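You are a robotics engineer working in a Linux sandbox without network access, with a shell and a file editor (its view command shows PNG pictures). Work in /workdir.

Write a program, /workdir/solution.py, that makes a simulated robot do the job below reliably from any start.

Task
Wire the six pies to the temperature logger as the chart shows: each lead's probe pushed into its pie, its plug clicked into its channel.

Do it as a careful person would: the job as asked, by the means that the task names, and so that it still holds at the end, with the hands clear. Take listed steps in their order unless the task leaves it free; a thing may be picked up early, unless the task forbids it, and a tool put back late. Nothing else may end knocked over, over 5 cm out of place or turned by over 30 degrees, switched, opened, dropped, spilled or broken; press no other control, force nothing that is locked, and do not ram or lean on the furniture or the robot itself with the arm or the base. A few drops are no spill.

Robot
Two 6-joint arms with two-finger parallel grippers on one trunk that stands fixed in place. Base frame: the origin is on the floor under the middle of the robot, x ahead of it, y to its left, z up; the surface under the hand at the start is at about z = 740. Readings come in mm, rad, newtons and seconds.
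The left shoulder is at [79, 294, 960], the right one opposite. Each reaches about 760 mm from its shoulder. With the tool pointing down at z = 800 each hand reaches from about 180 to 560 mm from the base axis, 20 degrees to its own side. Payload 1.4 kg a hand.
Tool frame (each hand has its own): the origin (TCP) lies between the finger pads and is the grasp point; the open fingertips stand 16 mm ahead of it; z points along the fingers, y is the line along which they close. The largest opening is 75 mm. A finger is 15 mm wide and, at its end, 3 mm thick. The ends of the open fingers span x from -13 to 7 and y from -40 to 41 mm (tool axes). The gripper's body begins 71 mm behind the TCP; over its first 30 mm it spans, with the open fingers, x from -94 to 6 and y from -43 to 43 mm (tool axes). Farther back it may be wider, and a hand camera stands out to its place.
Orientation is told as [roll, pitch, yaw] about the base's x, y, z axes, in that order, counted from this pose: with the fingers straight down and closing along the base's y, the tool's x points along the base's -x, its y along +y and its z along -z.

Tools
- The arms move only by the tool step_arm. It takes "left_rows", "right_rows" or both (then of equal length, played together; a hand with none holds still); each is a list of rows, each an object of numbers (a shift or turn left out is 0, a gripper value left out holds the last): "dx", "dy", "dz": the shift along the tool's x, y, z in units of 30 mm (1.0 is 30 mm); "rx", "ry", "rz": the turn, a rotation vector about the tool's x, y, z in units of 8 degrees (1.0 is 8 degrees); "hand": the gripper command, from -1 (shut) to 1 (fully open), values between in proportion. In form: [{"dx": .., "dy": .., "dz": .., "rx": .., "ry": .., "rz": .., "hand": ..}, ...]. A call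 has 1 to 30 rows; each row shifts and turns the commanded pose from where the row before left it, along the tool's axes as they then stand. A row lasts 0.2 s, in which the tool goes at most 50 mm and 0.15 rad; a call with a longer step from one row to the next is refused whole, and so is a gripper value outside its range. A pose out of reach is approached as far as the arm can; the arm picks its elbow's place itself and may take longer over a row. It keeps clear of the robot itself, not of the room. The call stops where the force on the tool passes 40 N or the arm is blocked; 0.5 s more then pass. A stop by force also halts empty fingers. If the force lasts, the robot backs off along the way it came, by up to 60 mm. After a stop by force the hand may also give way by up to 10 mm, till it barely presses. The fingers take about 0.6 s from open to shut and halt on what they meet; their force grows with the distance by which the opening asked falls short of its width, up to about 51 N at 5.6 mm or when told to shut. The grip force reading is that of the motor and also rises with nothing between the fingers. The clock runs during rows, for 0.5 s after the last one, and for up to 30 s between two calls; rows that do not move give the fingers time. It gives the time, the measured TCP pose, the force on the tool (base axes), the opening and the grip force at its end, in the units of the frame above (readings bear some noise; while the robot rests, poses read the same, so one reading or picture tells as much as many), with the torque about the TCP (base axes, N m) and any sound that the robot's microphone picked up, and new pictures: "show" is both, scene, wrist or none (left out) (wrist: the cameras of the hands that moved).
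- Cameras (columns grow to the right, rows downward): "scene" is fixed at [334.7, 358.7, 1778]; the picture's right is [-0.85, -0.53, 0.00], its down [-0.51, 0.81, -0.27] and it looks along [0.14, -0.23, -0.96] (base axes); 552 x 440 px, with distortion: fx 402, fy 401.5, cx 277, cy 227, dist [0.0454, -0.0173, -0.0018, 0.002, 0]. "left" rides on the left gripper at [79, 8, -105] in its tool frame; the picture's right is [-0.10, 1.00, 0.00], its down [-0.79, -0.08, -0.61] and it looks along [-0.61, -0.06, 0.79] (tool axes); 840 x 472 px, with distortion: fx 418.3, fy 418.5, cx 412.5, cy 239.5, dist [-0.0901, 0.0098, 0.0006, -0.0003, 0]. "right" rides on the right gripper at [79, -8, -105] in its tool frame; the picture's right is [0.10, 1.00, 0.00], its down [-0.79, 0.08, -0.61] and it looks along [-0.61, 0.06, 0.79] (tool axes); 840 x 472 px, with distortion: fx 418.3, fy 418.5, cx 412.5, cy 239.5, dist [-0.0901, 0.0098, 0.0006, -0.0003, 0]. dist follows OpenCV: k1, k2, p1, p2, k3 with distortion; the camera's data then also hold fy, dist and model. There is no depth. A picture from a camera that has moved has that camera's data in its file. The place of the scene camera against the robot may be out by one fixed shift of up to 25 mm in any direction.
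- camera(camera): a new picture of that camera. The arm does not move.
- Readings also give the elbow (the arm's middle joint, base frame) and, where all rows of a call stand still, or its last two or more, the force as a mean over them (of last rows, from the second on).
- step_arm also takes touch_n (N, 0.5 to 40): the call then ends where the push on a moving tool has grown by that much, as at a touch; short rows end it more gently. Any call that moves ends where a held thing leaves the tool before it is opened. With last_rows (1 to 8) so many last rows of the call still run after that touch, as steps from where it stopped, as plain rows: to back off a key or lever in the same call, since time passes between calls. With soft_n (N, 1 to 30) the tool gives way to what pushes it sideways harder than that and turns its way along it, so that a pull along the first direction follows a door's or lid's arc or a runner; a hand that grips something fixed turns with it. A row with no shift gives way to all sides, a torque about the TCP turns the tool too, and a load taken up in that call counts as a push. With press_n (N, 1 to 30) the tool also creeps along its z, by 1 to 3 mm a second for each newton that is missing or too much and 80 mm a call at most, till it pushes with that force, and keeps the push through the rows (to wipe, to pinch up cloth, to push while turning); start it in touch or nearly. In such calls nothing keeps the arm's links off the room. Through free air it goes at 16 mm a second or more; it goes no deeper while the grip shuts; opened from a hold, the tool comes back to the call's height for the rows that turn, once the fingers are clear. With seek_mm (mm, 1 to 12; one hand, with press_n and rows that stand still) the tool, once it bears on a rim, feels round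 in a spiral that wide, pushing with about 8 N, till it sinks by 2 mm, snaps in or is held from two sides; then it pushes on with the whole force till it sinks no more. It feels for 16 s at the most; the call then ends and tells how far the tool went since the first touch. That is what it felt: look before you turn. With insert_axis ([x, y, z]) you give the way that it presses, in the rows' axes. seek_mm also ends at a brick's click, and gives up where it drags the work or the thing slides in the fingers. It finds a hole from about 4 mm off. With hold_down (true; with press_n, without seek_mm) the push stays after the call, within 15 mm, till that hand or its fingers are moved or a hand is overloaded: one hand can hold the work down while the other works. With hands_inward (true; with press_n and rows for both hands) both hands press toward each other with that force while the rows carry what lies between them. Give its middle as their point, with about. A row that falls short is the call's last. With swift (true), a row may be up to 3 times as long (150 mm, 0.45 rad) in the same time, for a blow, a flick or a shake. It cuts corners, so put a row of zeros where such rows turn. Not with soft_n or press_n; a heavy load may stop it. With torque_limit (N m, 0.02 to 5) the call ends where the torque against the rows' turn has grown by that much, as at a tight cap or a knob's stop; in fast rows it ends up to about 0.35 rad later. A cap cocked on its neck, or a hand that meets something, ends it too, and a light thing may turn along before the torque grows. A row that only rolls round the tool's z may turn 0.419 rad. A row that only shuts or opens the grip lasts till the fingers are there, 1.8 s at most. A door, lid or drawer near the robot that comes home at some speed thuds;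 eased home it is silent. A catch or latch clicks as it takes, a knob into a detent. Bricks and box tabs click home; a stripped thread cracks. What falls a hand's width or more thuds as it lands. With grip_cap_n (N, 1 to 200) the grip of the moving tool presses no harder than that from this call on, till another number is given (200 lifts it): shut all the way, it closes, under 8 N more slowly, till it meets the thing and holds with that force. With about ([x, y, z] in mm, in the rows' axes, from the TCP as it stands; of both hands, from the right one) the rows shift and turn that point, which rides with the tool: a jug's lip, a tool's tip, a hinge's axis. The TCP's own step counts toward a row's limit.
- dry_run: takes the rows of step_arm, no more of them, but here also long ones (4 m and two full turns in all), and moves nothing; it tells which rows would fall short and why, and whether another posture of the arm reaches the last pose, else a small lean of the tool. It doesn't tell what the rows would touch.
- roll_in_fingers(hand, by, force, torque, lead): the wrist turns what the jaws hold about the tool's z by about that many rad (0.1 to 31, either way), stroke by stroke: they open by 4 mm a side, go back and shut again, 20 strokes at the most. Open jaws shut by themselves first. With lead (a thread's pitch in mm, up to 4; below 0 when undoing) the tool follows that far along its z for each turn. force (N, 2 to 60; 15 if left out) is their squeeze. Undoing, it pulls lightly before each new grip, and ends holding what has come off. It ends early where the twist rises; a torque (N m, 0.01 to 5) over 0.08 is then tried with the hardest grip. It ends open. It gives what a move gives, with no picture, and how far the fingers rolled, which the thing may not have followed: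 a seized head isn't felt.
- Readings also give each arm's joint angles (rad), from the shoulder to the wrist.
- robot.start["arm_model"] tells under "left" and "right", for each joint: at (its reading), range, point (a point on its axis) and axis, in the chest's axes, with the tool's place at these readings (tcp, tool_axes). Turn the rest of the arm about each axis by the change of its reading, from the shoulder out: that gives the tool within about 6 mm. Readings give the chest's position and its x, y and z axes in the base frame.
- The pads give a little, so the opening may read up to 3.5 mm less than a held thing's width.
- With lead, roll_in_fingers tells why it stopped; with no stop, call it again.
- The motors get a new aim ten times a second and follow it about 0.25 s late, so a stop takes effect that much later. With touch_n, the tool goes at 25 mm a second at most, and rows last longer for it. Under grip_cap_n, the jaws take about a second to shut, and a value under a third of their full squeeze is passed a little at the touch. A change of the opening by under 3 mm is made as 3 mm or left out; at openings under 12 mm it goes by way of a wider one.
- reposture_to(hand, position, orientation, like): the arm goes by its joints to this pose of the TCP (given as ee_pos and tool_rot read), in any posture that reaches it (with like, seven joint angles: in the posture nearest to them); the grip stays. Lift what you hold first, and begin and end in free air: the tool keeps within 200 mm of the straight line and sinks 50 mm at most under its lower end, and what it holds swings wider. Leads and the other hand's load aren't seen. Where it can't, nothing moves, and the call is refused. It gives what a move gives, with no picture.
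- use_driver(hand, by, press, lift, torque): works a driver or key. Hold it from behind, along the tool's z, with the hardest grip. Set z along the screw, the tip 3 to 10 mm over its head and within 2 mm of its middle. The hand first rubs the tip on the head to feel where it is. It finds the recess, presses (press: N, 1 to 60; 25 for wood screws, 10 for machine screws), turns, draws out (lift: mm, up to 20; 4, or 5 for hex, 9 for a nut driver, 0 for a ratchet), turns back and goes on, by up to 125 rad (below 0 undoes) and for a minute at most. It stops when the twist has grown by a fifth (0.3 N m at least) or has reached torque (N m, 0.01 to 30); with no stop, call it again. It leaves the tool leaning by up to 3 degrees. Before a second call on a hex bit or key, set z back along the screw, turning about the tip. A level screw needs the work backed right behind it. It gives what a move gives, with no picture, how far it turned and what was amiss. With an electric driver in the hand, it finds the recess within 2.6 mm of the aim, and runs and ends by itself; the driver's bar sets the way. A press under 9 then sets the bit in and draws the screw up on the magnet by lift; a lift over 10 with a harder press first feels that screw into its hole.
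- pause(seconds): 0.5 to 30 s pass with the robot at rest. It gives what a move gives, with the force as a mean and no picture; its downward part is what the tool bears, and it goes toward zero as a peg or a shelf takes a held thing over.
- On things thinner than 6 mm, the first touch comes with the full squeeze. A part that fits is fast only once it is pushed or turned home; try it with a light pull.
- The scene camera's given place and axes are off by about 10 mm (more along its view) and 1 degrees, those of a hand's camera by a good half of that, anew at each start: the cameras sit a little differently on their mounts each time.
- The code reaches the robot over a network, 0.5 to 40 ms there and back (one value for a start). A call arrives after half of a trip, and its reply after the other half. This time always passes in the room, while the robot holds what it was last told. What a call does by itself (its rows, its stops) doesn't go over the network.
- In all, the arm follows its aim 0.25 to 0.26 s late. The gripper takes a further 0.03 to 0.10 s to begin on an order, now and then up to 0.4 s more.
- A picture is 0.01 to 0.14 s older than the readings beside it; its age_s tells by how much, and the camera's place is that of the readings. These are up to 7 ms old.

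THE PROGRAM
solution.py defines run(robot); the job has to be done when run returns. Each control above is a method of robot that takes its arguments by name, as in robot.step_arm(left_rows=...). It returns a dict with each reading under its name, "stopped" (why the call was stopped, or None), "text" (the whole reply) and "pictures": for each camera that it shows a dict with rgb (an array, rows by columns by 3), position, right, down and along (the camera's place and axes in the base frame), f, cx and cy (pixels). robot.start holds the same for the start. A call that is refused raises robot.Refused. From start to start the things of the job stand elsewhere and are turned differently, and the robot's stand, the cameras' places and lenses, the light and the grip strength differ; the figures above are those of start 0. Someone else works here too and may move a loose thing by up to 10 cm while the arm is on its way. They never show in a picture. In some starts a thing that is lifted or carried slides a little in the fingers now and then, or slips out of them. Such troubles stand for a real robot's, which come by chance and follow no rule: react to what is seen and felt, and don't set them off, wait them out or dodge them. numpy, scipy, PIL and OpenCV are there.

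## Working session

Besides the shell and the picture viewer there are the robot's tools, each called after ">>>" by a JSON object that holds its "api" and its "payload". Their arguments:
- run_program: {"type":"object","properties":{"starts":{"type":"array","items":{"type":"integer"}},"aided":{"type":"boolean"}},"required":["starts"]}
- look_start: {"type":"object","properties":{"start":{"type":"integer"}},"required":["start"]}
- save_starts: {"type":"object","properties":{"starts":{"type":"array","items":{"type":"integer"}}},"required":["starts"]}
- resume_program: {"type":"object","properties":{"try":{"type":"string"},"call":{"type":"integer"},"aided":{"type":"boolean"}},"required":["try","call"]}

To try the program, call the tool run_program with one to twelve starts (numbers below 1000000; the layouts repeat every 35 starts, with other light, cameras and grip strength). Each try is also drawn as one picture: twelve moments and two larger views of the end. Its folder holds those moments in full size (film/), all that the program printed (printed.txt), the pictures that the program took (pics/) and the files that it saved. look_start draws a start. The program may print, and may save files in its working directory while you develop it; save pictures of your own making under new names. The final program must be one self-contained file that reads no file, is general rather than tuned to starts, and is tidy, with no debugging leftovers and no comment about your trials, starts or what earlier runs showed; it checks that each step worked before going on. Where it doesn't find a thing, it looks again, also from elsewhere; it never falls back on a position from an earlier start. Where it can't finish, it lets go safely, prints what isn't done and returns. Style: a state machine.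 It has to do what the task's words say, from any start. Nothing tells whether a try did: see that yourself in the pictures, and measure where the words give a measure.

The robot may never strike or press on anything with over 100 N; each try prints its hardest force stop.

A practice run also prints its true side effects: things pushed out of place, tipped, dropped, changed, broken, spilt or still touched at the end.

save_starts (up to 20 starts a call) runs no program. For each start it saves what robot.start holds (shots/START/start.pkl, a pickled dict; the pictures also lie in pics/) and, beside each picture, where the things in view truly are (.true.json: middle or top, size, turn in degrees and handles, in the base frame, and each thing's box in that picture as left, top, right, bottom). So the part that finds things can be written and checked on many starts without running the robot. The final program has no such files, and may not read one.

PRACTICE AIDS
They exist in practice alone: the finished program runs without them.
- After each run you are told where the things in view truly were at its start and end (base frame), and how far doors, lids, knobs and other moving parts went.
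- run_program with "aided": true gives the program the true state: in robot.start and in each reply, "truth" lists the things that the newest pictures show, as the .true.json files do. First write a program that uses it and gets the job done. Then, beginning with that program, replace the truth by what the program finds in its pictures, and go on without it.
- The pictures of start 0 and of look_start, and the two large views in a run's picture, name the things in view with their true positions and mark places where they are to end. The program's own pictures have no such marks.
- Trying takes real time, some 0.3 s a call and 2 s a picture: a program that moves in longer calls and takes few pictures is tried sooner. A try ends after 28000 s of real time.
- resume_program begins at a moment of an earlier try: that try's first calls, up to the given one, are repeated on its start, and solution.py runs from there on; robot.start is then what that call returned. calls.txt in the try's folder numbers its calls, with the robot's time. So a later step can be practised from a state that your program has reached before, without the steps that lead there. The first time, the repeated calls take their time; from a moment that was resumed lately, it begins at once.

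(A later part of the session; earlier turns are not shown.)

```bash
cd /workdir; cat dev/p8*.py
```

```text
# ---------------------------------------------------------------- the job

# The chart: each lead's colour, its pie and its channel.
CHART = {"blue": ("A", 5), "black": ("B", 2), "purple": ("C", 6), "red": ("D", 3), "green": ("E", 1), "white": ("F", 4)}
# The leads that are laid out on either side of the tin, from the tin outward.
LEADS = {"left": ("green", "blue", "red"), "right": ("black", "white", "purple")}


class Task:
    """One end to be put into its hole."""

    def __init__(self, arm, colour, kind):
        self.arm, self.colour, self.kind = arm, colour, kind
        pie, channel = CHART[colour]
        self.hole = "ABCDEF".index(pie) if kind == "probe" else 5 + channel
        self.partner = None                  # the lead's other end
        self.done = False
        self.failures = 0

    def __str__(self):
        return "the %s %s" % (self.colour, self.kind)


class Job:
    """The state machine. Each state is a method that returns the name of the next one."""

    TRIES = 4
    AFTER_TROUBLE = {"survey": "finish", "release": "retreat", "recover": "retreat", "retreat": "choose",
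                     "inspect": "finish", "finish": None}

    def __init__(self, robot):
        self.rig = Rig(robot)
        self.tasks = []
        self.state = "survey"
        self.task = self.arm = self.end = self.held = self.landing = self.stance = self.hole = None

    def run(self):
        while self.state:
            H.state(self)  # dev
            try:
                self.state = getattr(self, self.state)()
            except (Trouble, self.rig.robot.Refused) as trouble:
                print("%s: %s" % (self.state, trouble))
                H.log("TROUBLE", trouble)  # dev
                self.state = self.AFTER_TROUBLE.get(self.state, "recover")

    def survey(self):
        rig = self.rig
        survey(rig)
        across = np.r_[PIE_GRID[:, 1], SOCKET_ROW[:, 1]]
        for arm in sorted(rig.arms, key=lambda arm: arm.side * rig.tin[1]):
            for colour in LEADS[arm.name]:
                probe, plug = Task(arm, colour, "probe"), Task(arm, colour, "plug")
                probe.partner, plug.partner = plug, probe
                self.tasks += sorted((probe, plug), key=lambda task: -arm.side * across[task.hole])
        # A lead that starts in the middle of the tin has the longest way over it, and so goes first.
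        self.tasks.sort(key=lambda task: min(-task.arm.side * across[end.hole] for end in (task, task.partner)) < 0)
        return "choose"

    def choose(self):
        waiting = [task for task in self.tasks if task.hole not in self.rig.standing and task.failures < self.TRIES]
        if not waiting:
            return "inspect"
        self.task = min(waiting, key=lambda task: task.failures // 2)
        if self.arm not in (None, self.task.arm):
            go_home(self.rig, self.arm)
        self.arm, self.held, self.rig.snapped = self.task.arm, None, False
        return "seek"

    def seek(self):
        task, arm = self.task, self.arm
        last = task.partner.hole in self.rig.standing
        out = min(230 + 75 * LEADS[arm.name].index(task.colour), 280 if last else 400)
        hint = np.array([380, self.rig.tin[1] + arm.side * out, AXIS_Z])
        kinds = (task.kind,) if last else (task.kind, task.partner.kind)
        self.end = seek(self.rig, arm, task.colour, kinds, hint)
        return "approach"

    def approach(self):
        self.end, *self.landing = approach(self.rig, self.arm, self.task.colour, self.end)
        return "pick"

    def pick(self):
        self.held = pick(self.arm, self.task.colour, self.end, *self.landing)
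        return "swing"

    def swing(self):
        rig, arm, task = self.rig, self.arm, self.task
        swings = plan_swing(rig, arm, self.held, task.hole)
        tether = rig.holes[task.partner.hole] + 42 * UP if task.partner.hole in rig.standing else None
        meet(rig, arm, self.held, tether)
        self.held = pivot(rig, arm, task.colour, self.held, *swings)
        part(rig, arm)
        return "hover"

    def hover(self):
        self.held, self.hole, self.stance = hover(self.rig, self.arm, self.task.colour, self.held, self.task.hole)
        return "enter"

    def enter(self):
        task, self.rig.snapped = self.task, False
        self.held, self.hole = enter(self.rig, self.arm, task.colour, self.held, task.hole, self.hole, self.stance)
        return "push"

    def push(self):
        for _ in range(3):
            if push_home(self.rig, self.arm, self.held, self.hole):
                return "release"
            loosen(self.arm)                 # this lets the end line up with its hole
            self.arm.stay(opening=0, grip_cap_n=FULL_GRIP)
        raise Trouble("%s does not snap in" % self.task)

    def release(self):
        self.task.done, self.held = self.rig.snapped, None
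        self.rig.standing.add(self.task.hole)
        withdraw(self.arm)
        H.draw(self.arm.look(), [], "left", sc=1)  # dev
        rise(self.arm)
        return "choose"

    def recover(self):
        """Lay down what the hand holds, or leave it where it is if it is fast in its hole."""
        rig, arm, task = self.rig, self.arm, self.task
        task.failures += 1
        H.draw(arm.look(), [], "trouble", sc=1)  # dev
        arm.relax()
        if abs(rig.other(arm).pose[0][1] - home_pose(rig.other(arm))[0][1]) > 40:
            part(rig, arm)
        if self.held is None or not holding(arm):
            return "retreat"
        arm.stay(opening=0, grip_cap_n=FULL_GRIP)
        entered = norm(self.held.carried(*arm.pose).along(PIN_LENGTH[task.kind] / 2) - rig.holes[task.hole]) < 18
        if entered and (rig.snapped or not draw_out(arm)):
            arm.relax()
            return "release"
        rise(arm)
        set_down(rig, arm, self.held, self.end.grip)
        return "retreat"

    def retreat(self):
        """Take both hands home, open, and see whether tin and logger are still in their places."""
        rig, arm = self.rig, self.arm
        arm.relax()
        arm.stay(2, opening=max(arm.width, RELEASE_OPENING))
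        rise(arm)
        go_home(rig)
        look_over(rig)
        return "choose"

    def inspect(self):
        """See that no end has come out again."""
        go_home(self.rig)
        empty = look_over(self.rig)
        self.rig.standing -= empty
        for task in self.tasks:
            if task.hole in empty:
                task.done, task.failures = False, task.failures + 1
        return "choose" if empty else "finish"

    def finish(self):
        left = [str(task) for task in self.tasks if not task.done] if self.tasks else ["all of the wiring"]
        print("not done: " + ", ".join(left) if left else "all six pies are wired")
        go_home(self.rig)


def run(robot):
    robot = H.wrap(robot)  # dev
    Job(robot).run()
```

```bash
cd /workdir; cat dev/p2*.py
```

```text
# ---------------------------------------------------------------- the arms

STIFFNESS = np.array([80.0, 80, 80, 12, 10, 10])                 # of the joints, N m/rad
STICKING = np.radians([.22, .33, .18, .25, .2, .25])              # how far each joint trails its aim
# The controller keeps these spheres round the left hand (centre in its tool frame, radius) out of these boxes.
HAND_SPHERES = np.array([[76, 14, -132, 46], [-30, 20, -65, 75], [-30, -20, -65, 75], [-12, 49, -187, 28],
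                         [-12, -49, -187, 28], [4, 38, -4, 34], [4, -38, -4, 34]], float)
FRAME_BOXES = np.array([[[-500, -420, 0], [142, 420, 845]], [[-500, 266, 0], [89, 334, 983]]], float)


class Trouble(Exception):
    """A step did not work."""


def room_from_frame(p, R, side):
    """How far a hand stays from the robot's own frame, with 200 mm counted like a radian of a joint's room."""
    mirror = [1, side, 1]
    centres = (p[..., None, :] + (HAND_SPHERES[:, :3] * mirror) @ inverse(R)) * mirror
    gaps = np.minimum(*(box_distance(centres, *box) for box in FRAME_BOXES)) - HAND_SPHERES[:, 3]
    return (gaps.min(-1) - 4) / 200


class Arm:
    """One arm. Poses (p, R) are true ones; read and commanded poses are in the motors' terms."""

    def __init__(self, rig, name):
        start = rig.robot.start
        self.rig, self.name = rig, name
        self.side = 1 if name == "left" else -1
        self.kin = Kinematics(start["arm_model"][name], np.array(start["chest position"]))
        self.base = self.kin.points[0]
        self.errors = Errors(Errors.MEAN.copy())
        self.direction = np.zeros(6)
        self.turning_point = None
        self.sag = np.zeros(6)
        self.read(start)
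        self.commanded, self.in_step = self.read_pose, True     # in_step: whether the commanded pose is known exactly
        camera = View(start["pictures"][name])
        p, R = self.read_pose
        self.mount = (camera.pos - p) @ R, R.T @ camera.R
        self.wood = wood_colour(camera.rgb)
        self.fingertips = []          # (point in the tool frame, pixel)
        self.sightings = []           # views in which holes were measured

    def read(self, reply):
        name = self.name
        self.q = np.array(reply[name + "_joint angles"])[self.kin.used]
        R = Rotation.from_euler("xyz", reply[name + "_tool_rot"]).as_matrix() @ FINGERS_DOWN
        self.read_pose = np.array(reply[name + "_ee_pos"], float), R
        self.force = np.array(reply[name + "_force"], float)
        self.torque = np.array(reply[name + "_ft_torque"], float)
        self.width, self.squeeze = reply[name + "_width"], reply[name + "_gripper_force"]
        if self.turning_point is None:
            self.turning_point = self.q
        travel = self.q - self.turning_point
        self.direction = np.clip(self.direction + np.where(np.abs(travel) > .004, travel / .006, 0), -1, 1)
        self.turning_point = np.where(np.abs(travel) > .004, self.q, self.turning_point)

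    @property
    def pose(self):
        return self.errors.correct(Posture(self.kin, self.q, self.direction), *self.read_pose)

    @property
    def camera_mount(self):
        """The camera's true place and axes in the tool frame."""
        return self.errors.mounted(*self.mount)

    def reading_for(self, p, R):
        """Pose to command, joint angles and room to the limits for true poses."""
        aim_p, aim_R, q = np.asarray(p, float), R, self.q
        for _ in range(3):
            q, _ = self.kin.solve(aim_p, aim_R, q)
            direction = np.clip(self.direction + (q - self.q) / .006, -1, 1)
            true_p, true_R = self.errors.correct(Posture(self.kin, q, direction), aim_p, aim_R)
            aim_p, aim_R = aim_p + p - true_p, R @ inverse(true_R) @ aim_R
        q, room = self.kin.solve(aim_p, aim_R, q)
        return aim_p, aim_R, q, np.minimum(room, room_from_frame(aim_p, aim_R, self.side))

    def room(self, p, R):
        return self.reading_for(p, R)[3]

    def accepts(self, poses):
        """Whether the controller would take the tool through some poses to command."""
        commanded = self.commanded
        rows = self.rows(poses)
        self.commanded = commanded
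        return "fall short" not in self.rig.robot.dry_run(**{self.name + "_rows": rows})["text"]

    def reaches(self, *poses):
        return self.accepts([self.reading_for(*pose)[:2] for pose in poses])

    def path(self, waypoints, step=44.0):
        """Poses to command, a row apart, through true waypoints: straight, or by the joints where they must."""
        poses, (p0, R0), q0 = [], self.commanded, self.q
        for p, R in waypoints:
            p1, R1, q1, room = self.reading_for(p, R)
            if room < 0:
                raise Trouble("a pose is out of the %s arm's reach" % self.name)
            swing = rotvec(R0.T @ R1)
            n = max(1, int(np.ceil(max(norm(p1 - p0) / step, norm(swing) / min(.13, step / 150)))))
            share = np.arange(1, n + 1)[:, None] / n
            ps, Rs = p0 + share * (p1 - p0), R0 @ rot(share * swing)
            if n > 2 and self.kin.solve(ps, Rs, q0 + share * (q1 - q0))[1].min() < .005:
                share = np.arange(1, 2 * n + 1)[:, None] / (2 * n)
                ps, Rs = self.kin.forward(q0 + share * (q1 - q0))[:2]
                ps[-1], Rs[-1] = p1, R1
            poses += zip(ps, Rs)
            p0, R0, q0 = p1, R1, q1
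        return poses

    def in_short_steps(self, poses):
        """The poses to command, with more between them where a row would be too long."""
        steps = []
        for (p0, R0), (p1, R1) in zip([self.commanded] + poses, poses):
            swing = rotvec(R0.T @ R1)
            n = int(max(norm(p1 - p0) / 46, norm(swing) / .14)) + 1
            steps += [(p0 + k / n * (p1 - p0), R0 @ rot(k / n * swing)) for k in range(1, n + 1)]
        return steps

    def rows(self, poses, opening=None):
        """Rows of step_arm that lead through poses to command."""
        rows = []
        for p, R in poses:
            p0, R0 = self.commanded
            values = np.r_[(p - p0) @ R0 / 30, np.degrees(rotvec(R0.T @ R)) / 8]
            rows.append(dict(zip(("dx", "dy", "dz", "rx", "ry", "rz"), map(float, values))))
            if opening is not None:
                rows[-1]["hand"] = 2 * opening / FULL_OPENING - 1
            self.commanded = p, R
        return rows

    def move(self, *waypoints, step=44.0, opening=None, **options):
        return self.rig.drive({self: self.path(waypoints, step)}, opening, **options)

    def get_in_step(self):
        """Command the present aim outright, so that the rows start from a known one again."""
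        p, R = self.commanded
        angles = Rotation.from_matrix(R @ FINGERS_DOWN).as_euler("xyz")
        like = np.insert(self.q, 2, 0)
        self.read(self.rig.robot.reposture_to(hand=self.name, position=p.tolist(), orientation=angles.tolist(), like=like.tolist()))
        self.in_step = True
        H.log("in step", self.name, self.read_pose[0] - p)  # dev

    def joints_for(self, pose):
        return self.kin.solve(*pose, self.q)[0]

    def learn_sag(self, way, trust):
        """Note how far the joints hang from their aims, having last moved the given way (-1 to 1)."""
        trailing = self.joints_for(self.commanded) - self.joints_for(self.read_pose)
        self.sag = self.sag + trust * (trailing - STICKING * way - self.sag)

    def reading_near(self, p, R):
        """The pose that will be read at a true pose nearby."""
        now_p, now_R = self.pose
        return self.read_pose[0] + p - now_p, R @ now_R.T @ self.read_pose[1]

    def nudge(self, p, R, free=True, step=10.0):
        """A short move to a true pose that allows for the joints' sag and friction."""
        q, goal = self.joints_for(self.read_pose), self.joints_for(self.reading_near(p, R))
        way = np.sign(goal - q) * (np.abs(goal - q) > .0005)
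        distance = norm(p - self.pose[0])
        if distance > 60:
            raise Trouble("the %s arm has not followed its commands" % self.name)
        shares = np.r_[np.linspace(0, 1, 2 + int(distance / step))[1:], 1]
        aims = q + shares[:, None] * (goal - q) + self.sag + STICKING * way
        reply = self.rig.drive({self: list(zip(*self.kin.forward(aims)[:2]))}, contact=True)
        if free and not reply["stopped"]:
            self.learn_sag(way, .5 * np.abs(way))
        H.log("nudge", self.name, f"asked {distance:.1f} left", p - self.pose[0], "F", self.force)  # dev
        return reply

    def settle(self, p, R, tolerance=.6, rounds=3):
        """Bring the tool close to a true pose nearby."""
        for _ in range(rounds):
            if norm(self.pose[0] - p) > tolerance:
                self.nudge(p, R)

    def pushing(self, q, force, point, wrist=1.0):
        """The pose to command for a push at a point of the tool, at joint angles q; the wrist does this share of its part."""
        p, R, points, axes = self.kin.forward(q)
        torques = turn(np.cross(axes, ((p + turn(R, point))[..., None, :] - points) / 1000), force)
        return self.kin.forward(q + self.sag + torques / STIFFNESS * np.repeat([1, wrist], 3))[:2]

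    def press(self, read_pose, forces, point=np.zeros(3)):
        """Command the tool to stay at a read pose, or pass through several, and push with one force after the other.

        Such a command lies far beyond the tool, and must not be one that the controller would cut short."""
        q = self.joints_for(read_pose)
        if q.ndim > 1:
            q = q + STICKING * np.tanh(np.diff(q, axis=0, prepend=[self.joints_for(self.read_pose)]) / .0005)
        for wrist in (1, .85, .7, .5, .25):
            poses = list(zip(*self.pushing(q, np.asarray(forces), point, wrist)))
            if not np.any(forces) or self.accepts(poses):
                if wrist < 1: H.log("wrist", wrist)  # dev
                return self.rig.drive({self: poses}, contact=True)
        raise Trouble("the %s arm has no room to push" % self.name)

    def relax(self):
        """Stop pushing on whatever the tool touches."""
        self.press(self.read_pose, np.zeros((2, 3)))
        if norm(self.force) > 10:
            self.get_in_step()

    def stay(self, rows=1, opening=None, **options):
        return self.rig.drive({self: [self.commanded] * rows}, opening, contact=True, **options)

    def view(self, picture):
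        view = View(picture)
        view.arm, view.q, view.direction = self, self.q, self.direction
        view.width, view.read_pose = self.width, (view.pos, view.R)
        view.wood, view.mount = self.wood, self.camera_mount
        self.locate(view)
        return view

    def locate(self, view):
        posture = Posture(self.kin, view.q, view.direction)
        view.pos, view.R = self.errors.correct(posture, *self.errors.mounted(*view.read_pose))

    def look(self):
        reply = self.rig.robot.camera(camera=self.name)
        view = self.view(reply["pictures"][self.name])
        H.seen(view)  # dev
        return view

    def measure_fingertips(self, view):
        p, R = self.camera_mount
        for sign in (-1, 1):
            point = (FINGERTIP + [0, view.width / 2, 0]) * [1, sign, 1]
            pixel = find_fingertip(view.rgb, view.pixels((point - p) @ R))
            if pixel is not None:
                self.fingertips.append((point, pixel))


class Rig:
    """Both arms, and the tin and the logger by which they are calibrated."""

    def __init__(self, robot):
        self.robot = robot
        self.arms = self.left, self.right = Arm(self, "left"), Arm(self, "right")
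        self.lens = View(robot.start["pictures"]["left"])
        self.tin = self.logger = None        # x, y, yaw
        self.tops = None
        self.standing = set()                # the holes in which ends stand
        self.snapped = False                 # whether a snap has been heard since this was cleared

    def other(self, arm):
        return self.right if arm is self.left else self.left

    def drive(self, paths, opening=None, contact=False, **options):
        """Play paths of one or both arms; the last call's reply. A stop is Trouble unless contact is meant."""
        before = {arm: arm.commanded for arm in paths}
        paths = {arm: arm.in_short_steps(path) for arm, path in paths.items()}
        count = max(map(len, paths.values()))
        for first in range(0, count, 30):
            rows = {arm.name + "_rows": arm.rows((path + path[-1:] * count)[first:min(first + 30, count)], opening)
                    for arm, path in paths.items()}
            reply = self.robot.step_arm(**rows, **options)
            for arm in self.arms:
                arm.read(reply)
            self.snapped |= "snap" in reply["text"]
            if reply["stopped"]:
                break
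        for arm, path in paths.items():
            (p, R), (aim_p, aim_R) = arm.read_pose, arm.commanded
            if reply["stopped"] or not contact and max(norm(p - aim_p), 220 * norm(rotvec(R.T @ aim_R))) > 20:
                H.log("RESYNC", arm.name, reply["stopped"], p - aim_p)  # dev
                arm.commanded, arm.in_step, arm.sag = arm.read_pose, False, arm.sag * bool(reply["stopped"])
            elif not contact:
                way = np.tanh((arm.joints_for(path[-1]) - arm.joints_for(([before[arm]] + path)[-2])) / STICKING)
                arm.learn_sag(way, float(np.abs(way).max() > .5))
        if reply["stopped"] and not contact:
            raise Trouble(reply["stopped"])
        return reply

    @property
    def holes(self):
        """Pies A to F, then sockets 1 to 6."""
        return self.holes_at(self.tin, self.logger)

    @staticmethod
    def holes_at(tin, logger):
        return np.vstack([placed(PIE_GRID, tin, PIE_Z), placed(SOCKET_ROW, logger, SOCKET_Z)])

    def boxes(self):
        """Pose, lowest and highest corner of the tin, its pies, the logger and the chart behind it."""
        return [(self.tin, [-96, -128, TABLE_Z], [81, 128, 777]), (self.tin, [-74, -115, 777], [74, 115, 795]),
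                (self.logger, [-30, -123, TABLE_Z], [60, 123, SOCKET_Z]), (self.logger, [85, -165, TABLE_Z], [150, 165, 950])]

    def clearance(self, points):
        """Distance of points from the boxes and the standing ends; below 0 inside them."""
        distances = []
        for hole in self.holes[list(self.standing)]:
            offset = points - hole
            offset[..., 2] = np.maximum(offset[..., 2] - 42, 0)
            distances.append(norm(offset) - BODY_RADIUS)
        for pose, low, high in self.boxes():
            distances.append(box_distance((points - [pose[0], pose[1], 0]) @ about_z(pose[2]), low, high))
        return np.min(distances, 0)

    def calibrate(self):
        """Fit both arms' errors and the places of tin and logger to everything that was measured."""
        size = len(Errors.MEAN)
        data = []
        for arm in self.arms:
            views = arm.sightings
            seen = [(i, k, uv) for i, view in enumerate(views) for k, uv in view.holes.items()]
            stack = lambda get: np.array([get(view) for view in views])
            posture = Posture(arm.kin, stack(lambda v: v.q), stack(lambda v: v.direction)) if views else None
            data.append((posture, stack(lambda v: v.read_pose[0]), stack(lambda v: v.read_pose[1]),
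                         [np.array(c) for c in zip(*seen)], [np.array(c) for c in zip(*arm.fingertips)]))
        places = np.r_[self.tin, self.logger]

        def misfit(x, which):
            posture, p, R, seen, tips = data[which]
            scaled = x[6 + which * size:][:size]
            errors, parts = Errors(Errors.MEAN + scaled * Errors.SPREAD), [np.zeros((0, 2))]
            if seen:
                p, R = errors.correct(posture, *errors.mounted(p, R))
                index, hole, uv = seen
                points = self.holes_at(x[:3], x[3:6])[hole]
                parts.append((self.lens.pixels(turn(inverse(R[index]), points - p[index])) - uv) / .7)
            if tips:
                p, R = errors.mounted(*self.arms[which].mount)
                parts.append((self.lens.pixels((tips[0] - p) @ R) - tips[1]) / .5)
            r = np.vstack(parts).ravel()
            return np.r_[r / (1 + r * r / 16) ** .25, scaled]

        x = np.concatenate([places] + [(arm.errors.values - Errors.MEAN) / Errors.SPREAD for arm in self.arms])
        for _ in range(6):
            normal, gradient = np.diag(np.r_[np.full(6, 1e-3), np.zeros(2 * size)]), np.zeros(len(x))
            for which in (0, 1):
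                free = np.r_[:6, 6 + which * size:6 + (which + 1) * size]
                r = misfit(x, which)
                J = np.array([misfit(x + 1e-3 * (np.arange(len(x)) == k), which) - r for k in free]) / 1e-3
                normal[np.ix_(free, free)] += J @ J.T
                gradient[free] += J @ r
            step = np.linalg.solve(normal, gradient)
            x = x - step
            if np.abs(step).max() < .05:
                break
        self.tin, self.logger = x[:3], x[3:6]
        for which, arm in enumerate(self.arms):
            arm.errors = Errors(Errors.MEAN + x[6 + which * size:][:size] * Errors.SPREAD)
            for view in arm.sightings:
                arm.locate(view)

    def fit_view(self, view, points, pixels, spread=(30, 6)):
        """Correct a view's pose by known points; the largest misfit in pixels."""
        p, R = view.pos, view.R

        def misfit(x):
            view.pos, view.R = p + x[:3], rot(np.radians(x[3:])) @ R
            return np.r_[(view.project(points) - pixels).ravel() / .3, x / np.repeat(spread, 3)]

        misfit(least_squares(misfit, np.zeros(6)).x)
        return norm(view.project(points) - pixels).max()

    def identify_holes(self, view, reach=12.0, warp=.06):
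        """Set view.holes = {index in self.holes: pixel} for the holes that the view shows."""
        holes = self.holes
        pixels = [find_holes(view, "pie", self.tin, (85 + reach, 115 + reach)),
                  find_holes(view, "socket", self.logger, (45 + reach, 110 + reach))]
        view.holes = {}
        for first, found, z in ((0, pixels[0], PIE_Z), (6, pixels[1], SOCKET_Z)):
            if len(found) >= 2:
                pairs = match_pattern(holes[first:first + 6], view.on_plane(found, z), reach, warp, 3 + 30 * warp)
                if len(pairs) >= 3:
                    view.holes.update({first + k: found[j] for k, j in pairs.items()})
                    self.fit_view(view, holes[list(view.holes)], np.array(list(view.holes.values())))
                    reach = min(reach, 14)
        return view.holes
```

```bash
cd /workdir; cat dev/p4*.py; diff old4/p7* dev/p7* | grep '^<' 
```

```text
# ---------------------------------------------------------------- survey

def home_pose(arm):
    return np.array([270.0, arm.side * 350, 950]), leaning(0, 0)


def go_home(rig, *arms):
    rig.drive({arm: arm.path([home_pose(arm)]) for arm in arms or rig.arms})
    for arm in arms or rig.arms:
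        if not arm.in_step:
            arm.get_in_step()


def nearest_in_reach(arm, p, R, toward):
    """The first pose with some room to the joints' limits on the way from (p, R) to another pose."""
    share = np.linspace(0, 1, 11)[:, None]
    ps, Rs = p + share * (toward[0] - p), R @ rot(share * rotvec(R.T @ toward[1]))
    good = arm.room(ps, Rs) > .04
    k = np.argmax(good) if good.any() else -1
    return ps[k], Rs[k]


def viewpoint(arm, target, distance, yaw, tilt, ahead=0.0):
    """A pose near the one whose camera sees target from this far, some degrees above its fingertips."""
    R = leaning(yaw, tilt)
    camera = arm.mount[0]
    sight = about_y(ahead) @ unit(FINGERTIP * [1, 0, 1] - camera)
    p = target - R @ (camera + distance * sight)
    radial = heading(target - arm.base)
    easy = arm.base * [1, 1, 0] + about_z(radial) @ [340, 0, min(p[2], 930)]
    return nearest_in_reach(arm, p, R, (easy, leaning(radial, max(tilt, 15))))


def measure_hands(rig):
    """Find where each camera sits by its fingertips, seen against the table at several openings."""
    for shift, opening in ((0, 75), (25, 45), (50, 75), (-25, 45), (75, 60), (-50, 75), (100, 45)):
        arms = [arm for arm in rig.arms if len(arm.fingertips) < 6]
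        if not arms:
            return
        poses = {arm: (home_pose(arm)[0] + [abs(shift) + 30, arm.side * shift, -30], leaning(0, 0)) for arm in arms}
        rig.drive({arm: arm.path([pose]) for arm, pose in poses.items()}, opening)
        for arm in arms:
            arm.measure_fingertips(arm.look())
    if min(len(arm.fingertips) for arm in rig.arms) < 3:
        raise Trouble("the fingertips are not seen")


def holes_from_here(arm, kind, middle, half, adjust=lambda view: None):
    """Places of the holes seen with the fingers open and shut, which hide different parts of the picture."""
    z = PIE_Z if kind == "pie" else SOCKET_Z
    found = []
    for opening in (0, FULL_OPENING) if arm.width < 30 else (FULL_OPENING, 0):
        if abs(arm.width - opening) > 5:
            arm.stay(opening=opening)
        view = arm.look()
        adjust(view)
        pixels = find_holes(view, kind, middle, half)
        for point in view.on_plane(pixels, z) if len(pixels) else []:
            if all(norm(point - other) > 4 for other in found):
                found.append(point)
        yield np.reshape(found, (-1, 3))


def pattern_pose(model, found, middle, reach, tolerance):
    """(x, y, yaw) of a pattern of six holes if all of them are among those found."""
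    pairs = match_pattern(model + np.r_[middle[:2], 0], found, reach, .45, tolerance)
    if len(pairs) < 6:
        return None
    points = found[[pairs[k] for k in range(6)]]
    centre = points.mean(0)
    factor = np.vdot(model @ [1, 1j, 0], (points - centre) @ [1, 1j, 0]) / np.sum(model ** 2)
    return np.r_[centre[:2], np.degrees(np.angle(factor))] if abs(abs(factor) - 1) < .17 else None


def find_tin(rig):
    for x, y in ((340, 30), (270, 30), (410, 30), (340, 120), (340, -60), (420, 120), (260, -60)):
        arm = rig.left if y > 0 else rig.right
        if abs(rig.other(arm).pose[0][1]) < 280:
            go_home(rig, rig.other(arm))
        arm.move(viewpoint(arm, np.array([x, y, PIE_Z]), 320, 0, 0, ahead=3))
        for found in holes_from_here(arm, "pie", (350, 30), (220, 300)):
            rig.tin = pattern_pose(PIE_GRID, found, (350, 30), 300, 10)
            if rig.tin is not None:
                return arm
    raise Trouble("the tin is not found")


def find_logger(rig, arm):
    rig.logger = rig.tin + [150, 0, 0]
    guess = np.r_[rig.logger[:2], PIE_Z]

    def adjust(view):
        pixels = find_holes(view, "pie", rig.tin, (130, 160))
        if len(pixels) >= 4:
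            pairs = match_pattern(rig.holes[:6], view.on_plane(pixels, PIE_Z), 38, .15, 7)
            if len(pairs) >= 4:
                rig.fit_view(view, rig.holes[list(pairs)], pixels[list(pairs.values())])

    for dy, yaw, distance, ahead in ((0, -10, 290, -5), (30, -25, 270, 0), (-30, 0, 260, 4), (0, -35, 240, 6)):
        arm.move(viewpoint(arm, guess + [0, dy, 0], distance, arm.side * yaw, 0, ahead))
        for found in holes_from_here(arm, "socket", guess, (100, 200), adjust):
            pose = pattern_pose(SOCKET_ROW, found, guess, 130, 3.5)
            if pose is not None:
                rig.logger = pose
                return
    raise Trouble("the logger is not found")


def calibrate_arm(rig, arm):
    """Look at tin and logger from postures like those of the work."""
    tin, logger = np.r_[rig.tin[:2], PIE_Z], np.r_[rig.logger[:2], SOCKET_Z]
    between = (2 * tin + logger) / 3
    radial = heading(between - arm.base)
    s = arm.side
    looks = [(between, 300, -s * 10, 0, 3), (between, 270, radial, 10, 5), (tin, 270, -s * 5, -12, 6),
             (tin, 260, radial - s * 40, 5, 8), (between + [0, s * 130, 0], 290, s * 10, 0, 0),
             (between, 270, -s * 85, 15, 8), (between, 280, radial - s * 25, 45, 16), (tin, 230, radial, 35, 10),
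             (logger, 220, radial + s * 10, 35, 5), (between, 290, s * 15, 30, 12)]
    for number, look in enumerate(looks):
        arm.move(viewpoint(arm, *look), opening=0)
        view = arm.look()
        if len(rig.identify_holes(view, *((60, .18) if len(arm.sightings) < 2 else (25, .1)))) >= 4:
            arm.sightings.append(view)
            rig.calibrate()
    if len(arm.sightings) < 5:
        raise Trouble("the %s camera does not see enough of the holes" % arm.name)


class Top:
    """The top of the tin or of the logger, with the look by which it is found again if it is moved."""

    STEP = 1.5
    #           kind, first hole, pattern, height, outline, how far a hole may be from where it is expected
    SHAPES = {"tin": ("pie", 0, PIE_GRID, PIE_Z, (-96, 81, -128, 128), 11.0),
              "logger": ("socket", 6, SOCKET_ROW, SOCKET_Z, (-34, 62, -127, 127), 10.0)}

    def __init__(self, rig, name, views):
        self.rig, self.name = rig, name
        self.kind, self.first, self.pattern, self.z, self.outline, self.tolerance = self.SHAPES[name]
        detail, weight = np.moveaxis([self.patch(view, self.detail(view), self.pose, 0) for view in views], 1, 0)
        self.look = np.float32(detail.sum(0) / (weight.sum(0) + .5))

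    @property
    def pose(self):
        return getattr(self.rig, self.name)

    def detail(self, view):
        """The picture's brightness or, for the tin, warmth; and where the hand leaves it in view."""
        red, green, blue = cv2.split(np.log(view.rgb + np.float32(15)))
        return np.dstack([green if self.name == "logger" else red - blue, 1 - silhouette(view, own_hand(view))])

    def patch(self, view, detail, pose, margin):
        """The contrasts on the top as it would be at a pose, and their weights."""
        x0, x1, y0, y1 = self.outline + margin * np.array([-1, 1, -1, 1])
        values, seen = view.sample(placed(plane_grid(x0, x1, y0, y1, 0, self.STEP), pose, self.z), detail)
        level, weight = values[..., 0], values[..., 1] * seen
        blur = lambda sigma: cv2.GaussianBlur(level * weight, (0, 0), sigma) / (cv2.GaussianBlur(weight, (0, 0), sigma) + 1e-3)
        return np.tanh(3 * (blur(1) - blur(7 if self.name == "logger" else 22))) * weight, weight

    def match(self, view, reach=114):
        """The pose at which the view shows the top best, and by how much that beats its present pose."""
        detail, turns, scores = self.detail(view), np.arange(-24, 25, 3), []
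        overlap = lambda a, b: cv2.matchTemplate(a, b, cv2.TM_CCORR)
        for degrees in turns:
            new, weight = self.patch(view, detail, self.pose + [0, 0, degrees], reach)
            energy = overlap(new ** 2, np.ones_like(self.look)) * (overlap(weight, self.look ** 2) + .3 * np.sum(self.look ** 2))
            scores.append(overlap(new, self.look) / np.sqrt(np.maximum(energy, 1)))
        scores, middle = np.array(scores), int(reach / self.STEP)
        k, i, j = np.unravel_index(scores.argmax(), scores.shape)
        pose = self.pose + [0, 0, turns[k]]
        pose[:2] = placed(np.array([i - middle, j - middle, 0]) * self.STEP, pose, 0)[:2]
        here = scores[len(turns) // 2, middle - 1:middle + 2, middle - 1:middle + 2].max()
        H.log("match", self.name, pose - self.pose, f"{scores.max():.2f} here {here:.2f}")  # dev
        return pose, scores.max(), scores.max() - here

    def holes_seen(self, view, pose, taken=False):
        """{index in the pattern: place} of the free holes, or the taken ones, that show near their places at a pose."""
        pixels = find_holes(view, self.kind, pose, (100, 130))
        if not len(pixels):
            return {}
        sought = [k for k in range(6) if (self.first + k in self.rig.standing) == taken]
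        offsets = view.on_plane(pixels, self.z) - placed(self.pattern, pose, self.z)[sought, None]
        nearest = {k: row[norm(row).argmin()] for k, row in zip(sought, offsets) if norm(row).min() < self.tolerance}
        return {k: placed(self.pattern[k], pose, self.z) + offset for k, offset in nearest.items()}

    def hole_near(self, view, place, z):
        """Where on the level z a view shows the hole that is expected at a place; None if it does not."""
        pixels = find_holes(view, self.kind, place, (25, 25))
        if not len(pixels):
            return None
        gaps = norm(np.cross(view.rays(pixels), place - view.pos))
        return view.on_plane(pixels[gaps.argmin()], z) if gaps.min() < 6 else None

    def fitted(self, pose, seen):
        """The pose, corrected by holes that were seen."""
        indices, places = list(seen), np.reshape(list(seen.values()), (-1, 3))
        misfit = lambda x: np.r_[(placed(self.pattern[indices], pose + x, self.z) - places).ravel() / .5, x / [6, 6, 1.5]]
        return pose + least_squares(misfit, np.zeros(3), loss="soft_l1").x

    def track(self, view):
        """Take note if the view shows that the top has been moved; whether it shows the top at all."""
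        pose, seen = self.pose, self.holes_seen(view, self.pose)
        if len(seen) < (2 if self.name == "logger" else 4):
            found, score, gain = self.match(view)
            if score > .42 and gain > .12:
                pose, seen = found, self.holes_seen(view, found)
            elif not seen and score - gain < .3:
                return False
        pose = self.fitted(pose, seen)
        if norm(placed(self.pattern, pose, 0) - placed(self.pattern, self.pose, 0)).max() > 8:
            H.log("MOVED", self.name, pose - self.pose, list(seen))  # dev
            setattr(self.rig, self.name, pose)
        return True

    def sight(self, view, index):
        """Where a hole is by this view's reckoning, even if only its neighbours show; None if they do not."""
        seen, k = self.holes_seen(view, self.pose), index - self.first
        holes = placed(self.pattern, self.pose, self.z)
        H.log("holes", index, {self.first + j: (place - holes[j])[:2].round(1).tolist() for j, place in seen.items()})  # dev
        while k in seen or len(seen) > 1:
            fitted, points, pixels = copy.copy(view), holes[list(seen)], view.project(list(seen.values()))
            if self.rig.fit_view(fitted, points, pixels, (2.5, .7)) < 1.5:
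                return view.pos + view.R @ ((holes[k] - fitted.pos) @ fitted.R)
            del seen[max(seen, key=lambda j: norm(seen[j] - holes[j]))]
        return None


def look_over(rig):
    """Look at tin and logger from above, to find them again if they have been moved; the taken holes that are empty."""
    arm, empty = rig.left if rig.tin[1] > 0 else rig.right, set()
    for top in rig.tops:
        arm.move(viewpoint(arm, np.r_[top.pose[:2], top.z], 320, -10 * arm.side, 0, ahead=8), opening=0)
        view = arm.look()
        top.track(view)
        seen = top.holes_seen(view, top.pose, taken=True)
        empty |= {top.first + k for k, place in seen.items() if norm(place - rig.holes[top.first + k]) < 4}
        H.draw(view, [], "over", sc=1)  # dev
    go_home(rig, arm)
    H.log("empty", empty)  # dev
    return empty


def survey(rig):
    go_home(rig)
    measure_hands(rig)
    first = find_tin(rig)
    find_logger(rig, first)
    for arm in (first, rig.other(first)):
        calibrate_arm(rig, arm)
        go_home(rig, arm)
    views = rig.left.sightings + rig.right.sightings
    rig.tops = Top(rig, "tin", views), Top(rig, "logger", views)
    for arm in rig.arms:
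        arm.sightings = []
< FEELING_FORCE = {"plug": 5.0, "probe": 4.0}
< TESTING_FORCE = {"plug": 10.0, "probe": 5.0}
< ENTERED = {"plug": 7.5, "probe": 9.0}    # how deep a tip in its hole reads at the least under the testing force
< HELD_BY_CATCH = {"plug": 9.0, "probe": 16.0}     # and how deep at the catch
<     """Whether the tip goes on down under a firmer push, as only one in its hole does."""
<     before = tip_depth(arm, held, hole)
<     for _ in range(2):
<         p, R = arm.read_pose
<         arm.press((p - 2.5 * UP, R), [-TESTING_FORCE[held.kind] * UP] * 3, held.tip)
<         depth = tip_depth(arm, held, hole)
<         H.log("sink", f"{depth:.1f}", arm.read_pose[0] - p, arm.force)  # dev
<         if arm.rig.snapped or depth > ENTERED[held.kind] - 2 * (depth - before > 3.5):
<             return True
< def stir(arm, held, hole):
<     """Lean the tip lightly on the surface and push it round the hole's place in a widening circle; whether it enters."""
<     down, tested = -FEELING_FORCE[held.kind] * UP, 2.0
<     pose = arm.read_pose[0] + (hole - held.carried(*arm.pose).tip) * [1, 1, 0], arm.read_pose[1]
<     for sideways in (np.linspace(1, 2.1, 8), np.linspace(2, 2.7, 8)):
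<         arm.press(pose, np.vstack([down + sideways[:, None] * about_z(np.arange(0, 360, 45))[..., 0], down]), held.tip)
<         depth = tip_depth(arm, held, hole)
<         H.log("stir", f"{depth:.1f}", arm.read_pose[0] - pose[0], arm.force)  # dev
<         if depth > tested:
<             if sinks(arm, held, hole):
<                 return True
<             tested = depth + 1.5
<     return False
<     """Bring the tip of the held end into its hole; the end in the tool frame, and where the hole is.
< 
<     The camera tells least along its line of sight, so that is where further attempts are made."""
<     place, surface = hole, None
<     for ahead in (0, -.5, -2.5, 2, -1, -4.5, 4):
<         arm.nudge(*over(13), free=surface is None)
<         held = in_hand(view, colour, held, (3, 1, 0, 0, 0), (3, 2, 1, .3, 1), trust=.15)
<         seen = rig.tops[index // 6].sight(view, index)
<         hole = place = place if seen is None else seen
<         H.draw(view, [held.carried(*arm.pose)], "aim", 90, 2, [hole])  # dev
<         if surface is not None:
<             ray = unit(hole - view.pos)
<             hole = hole + ray * np.clip(surface - hole[2], -4, 4) / ray[2] + ahead * unit(ray * [1, 1, 0])
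<         if norm((held.carried(*arm.pose).tip - hole)[:2]) > 1.5:
<             arm.nudge(*over(3))
<         if tip_depth(arm, held, hole) > -5 and stir(arm, held, hole):
<             return held, hole
<         surface = held.carried(*arm.pose).tip[2] + 1.5
<         H.draw(arm.look(), [held.carried(*arm.pose)], "miss", 90, 2, [hole])  # dev
<     raise Trouble("the tip does not find its hole")
```

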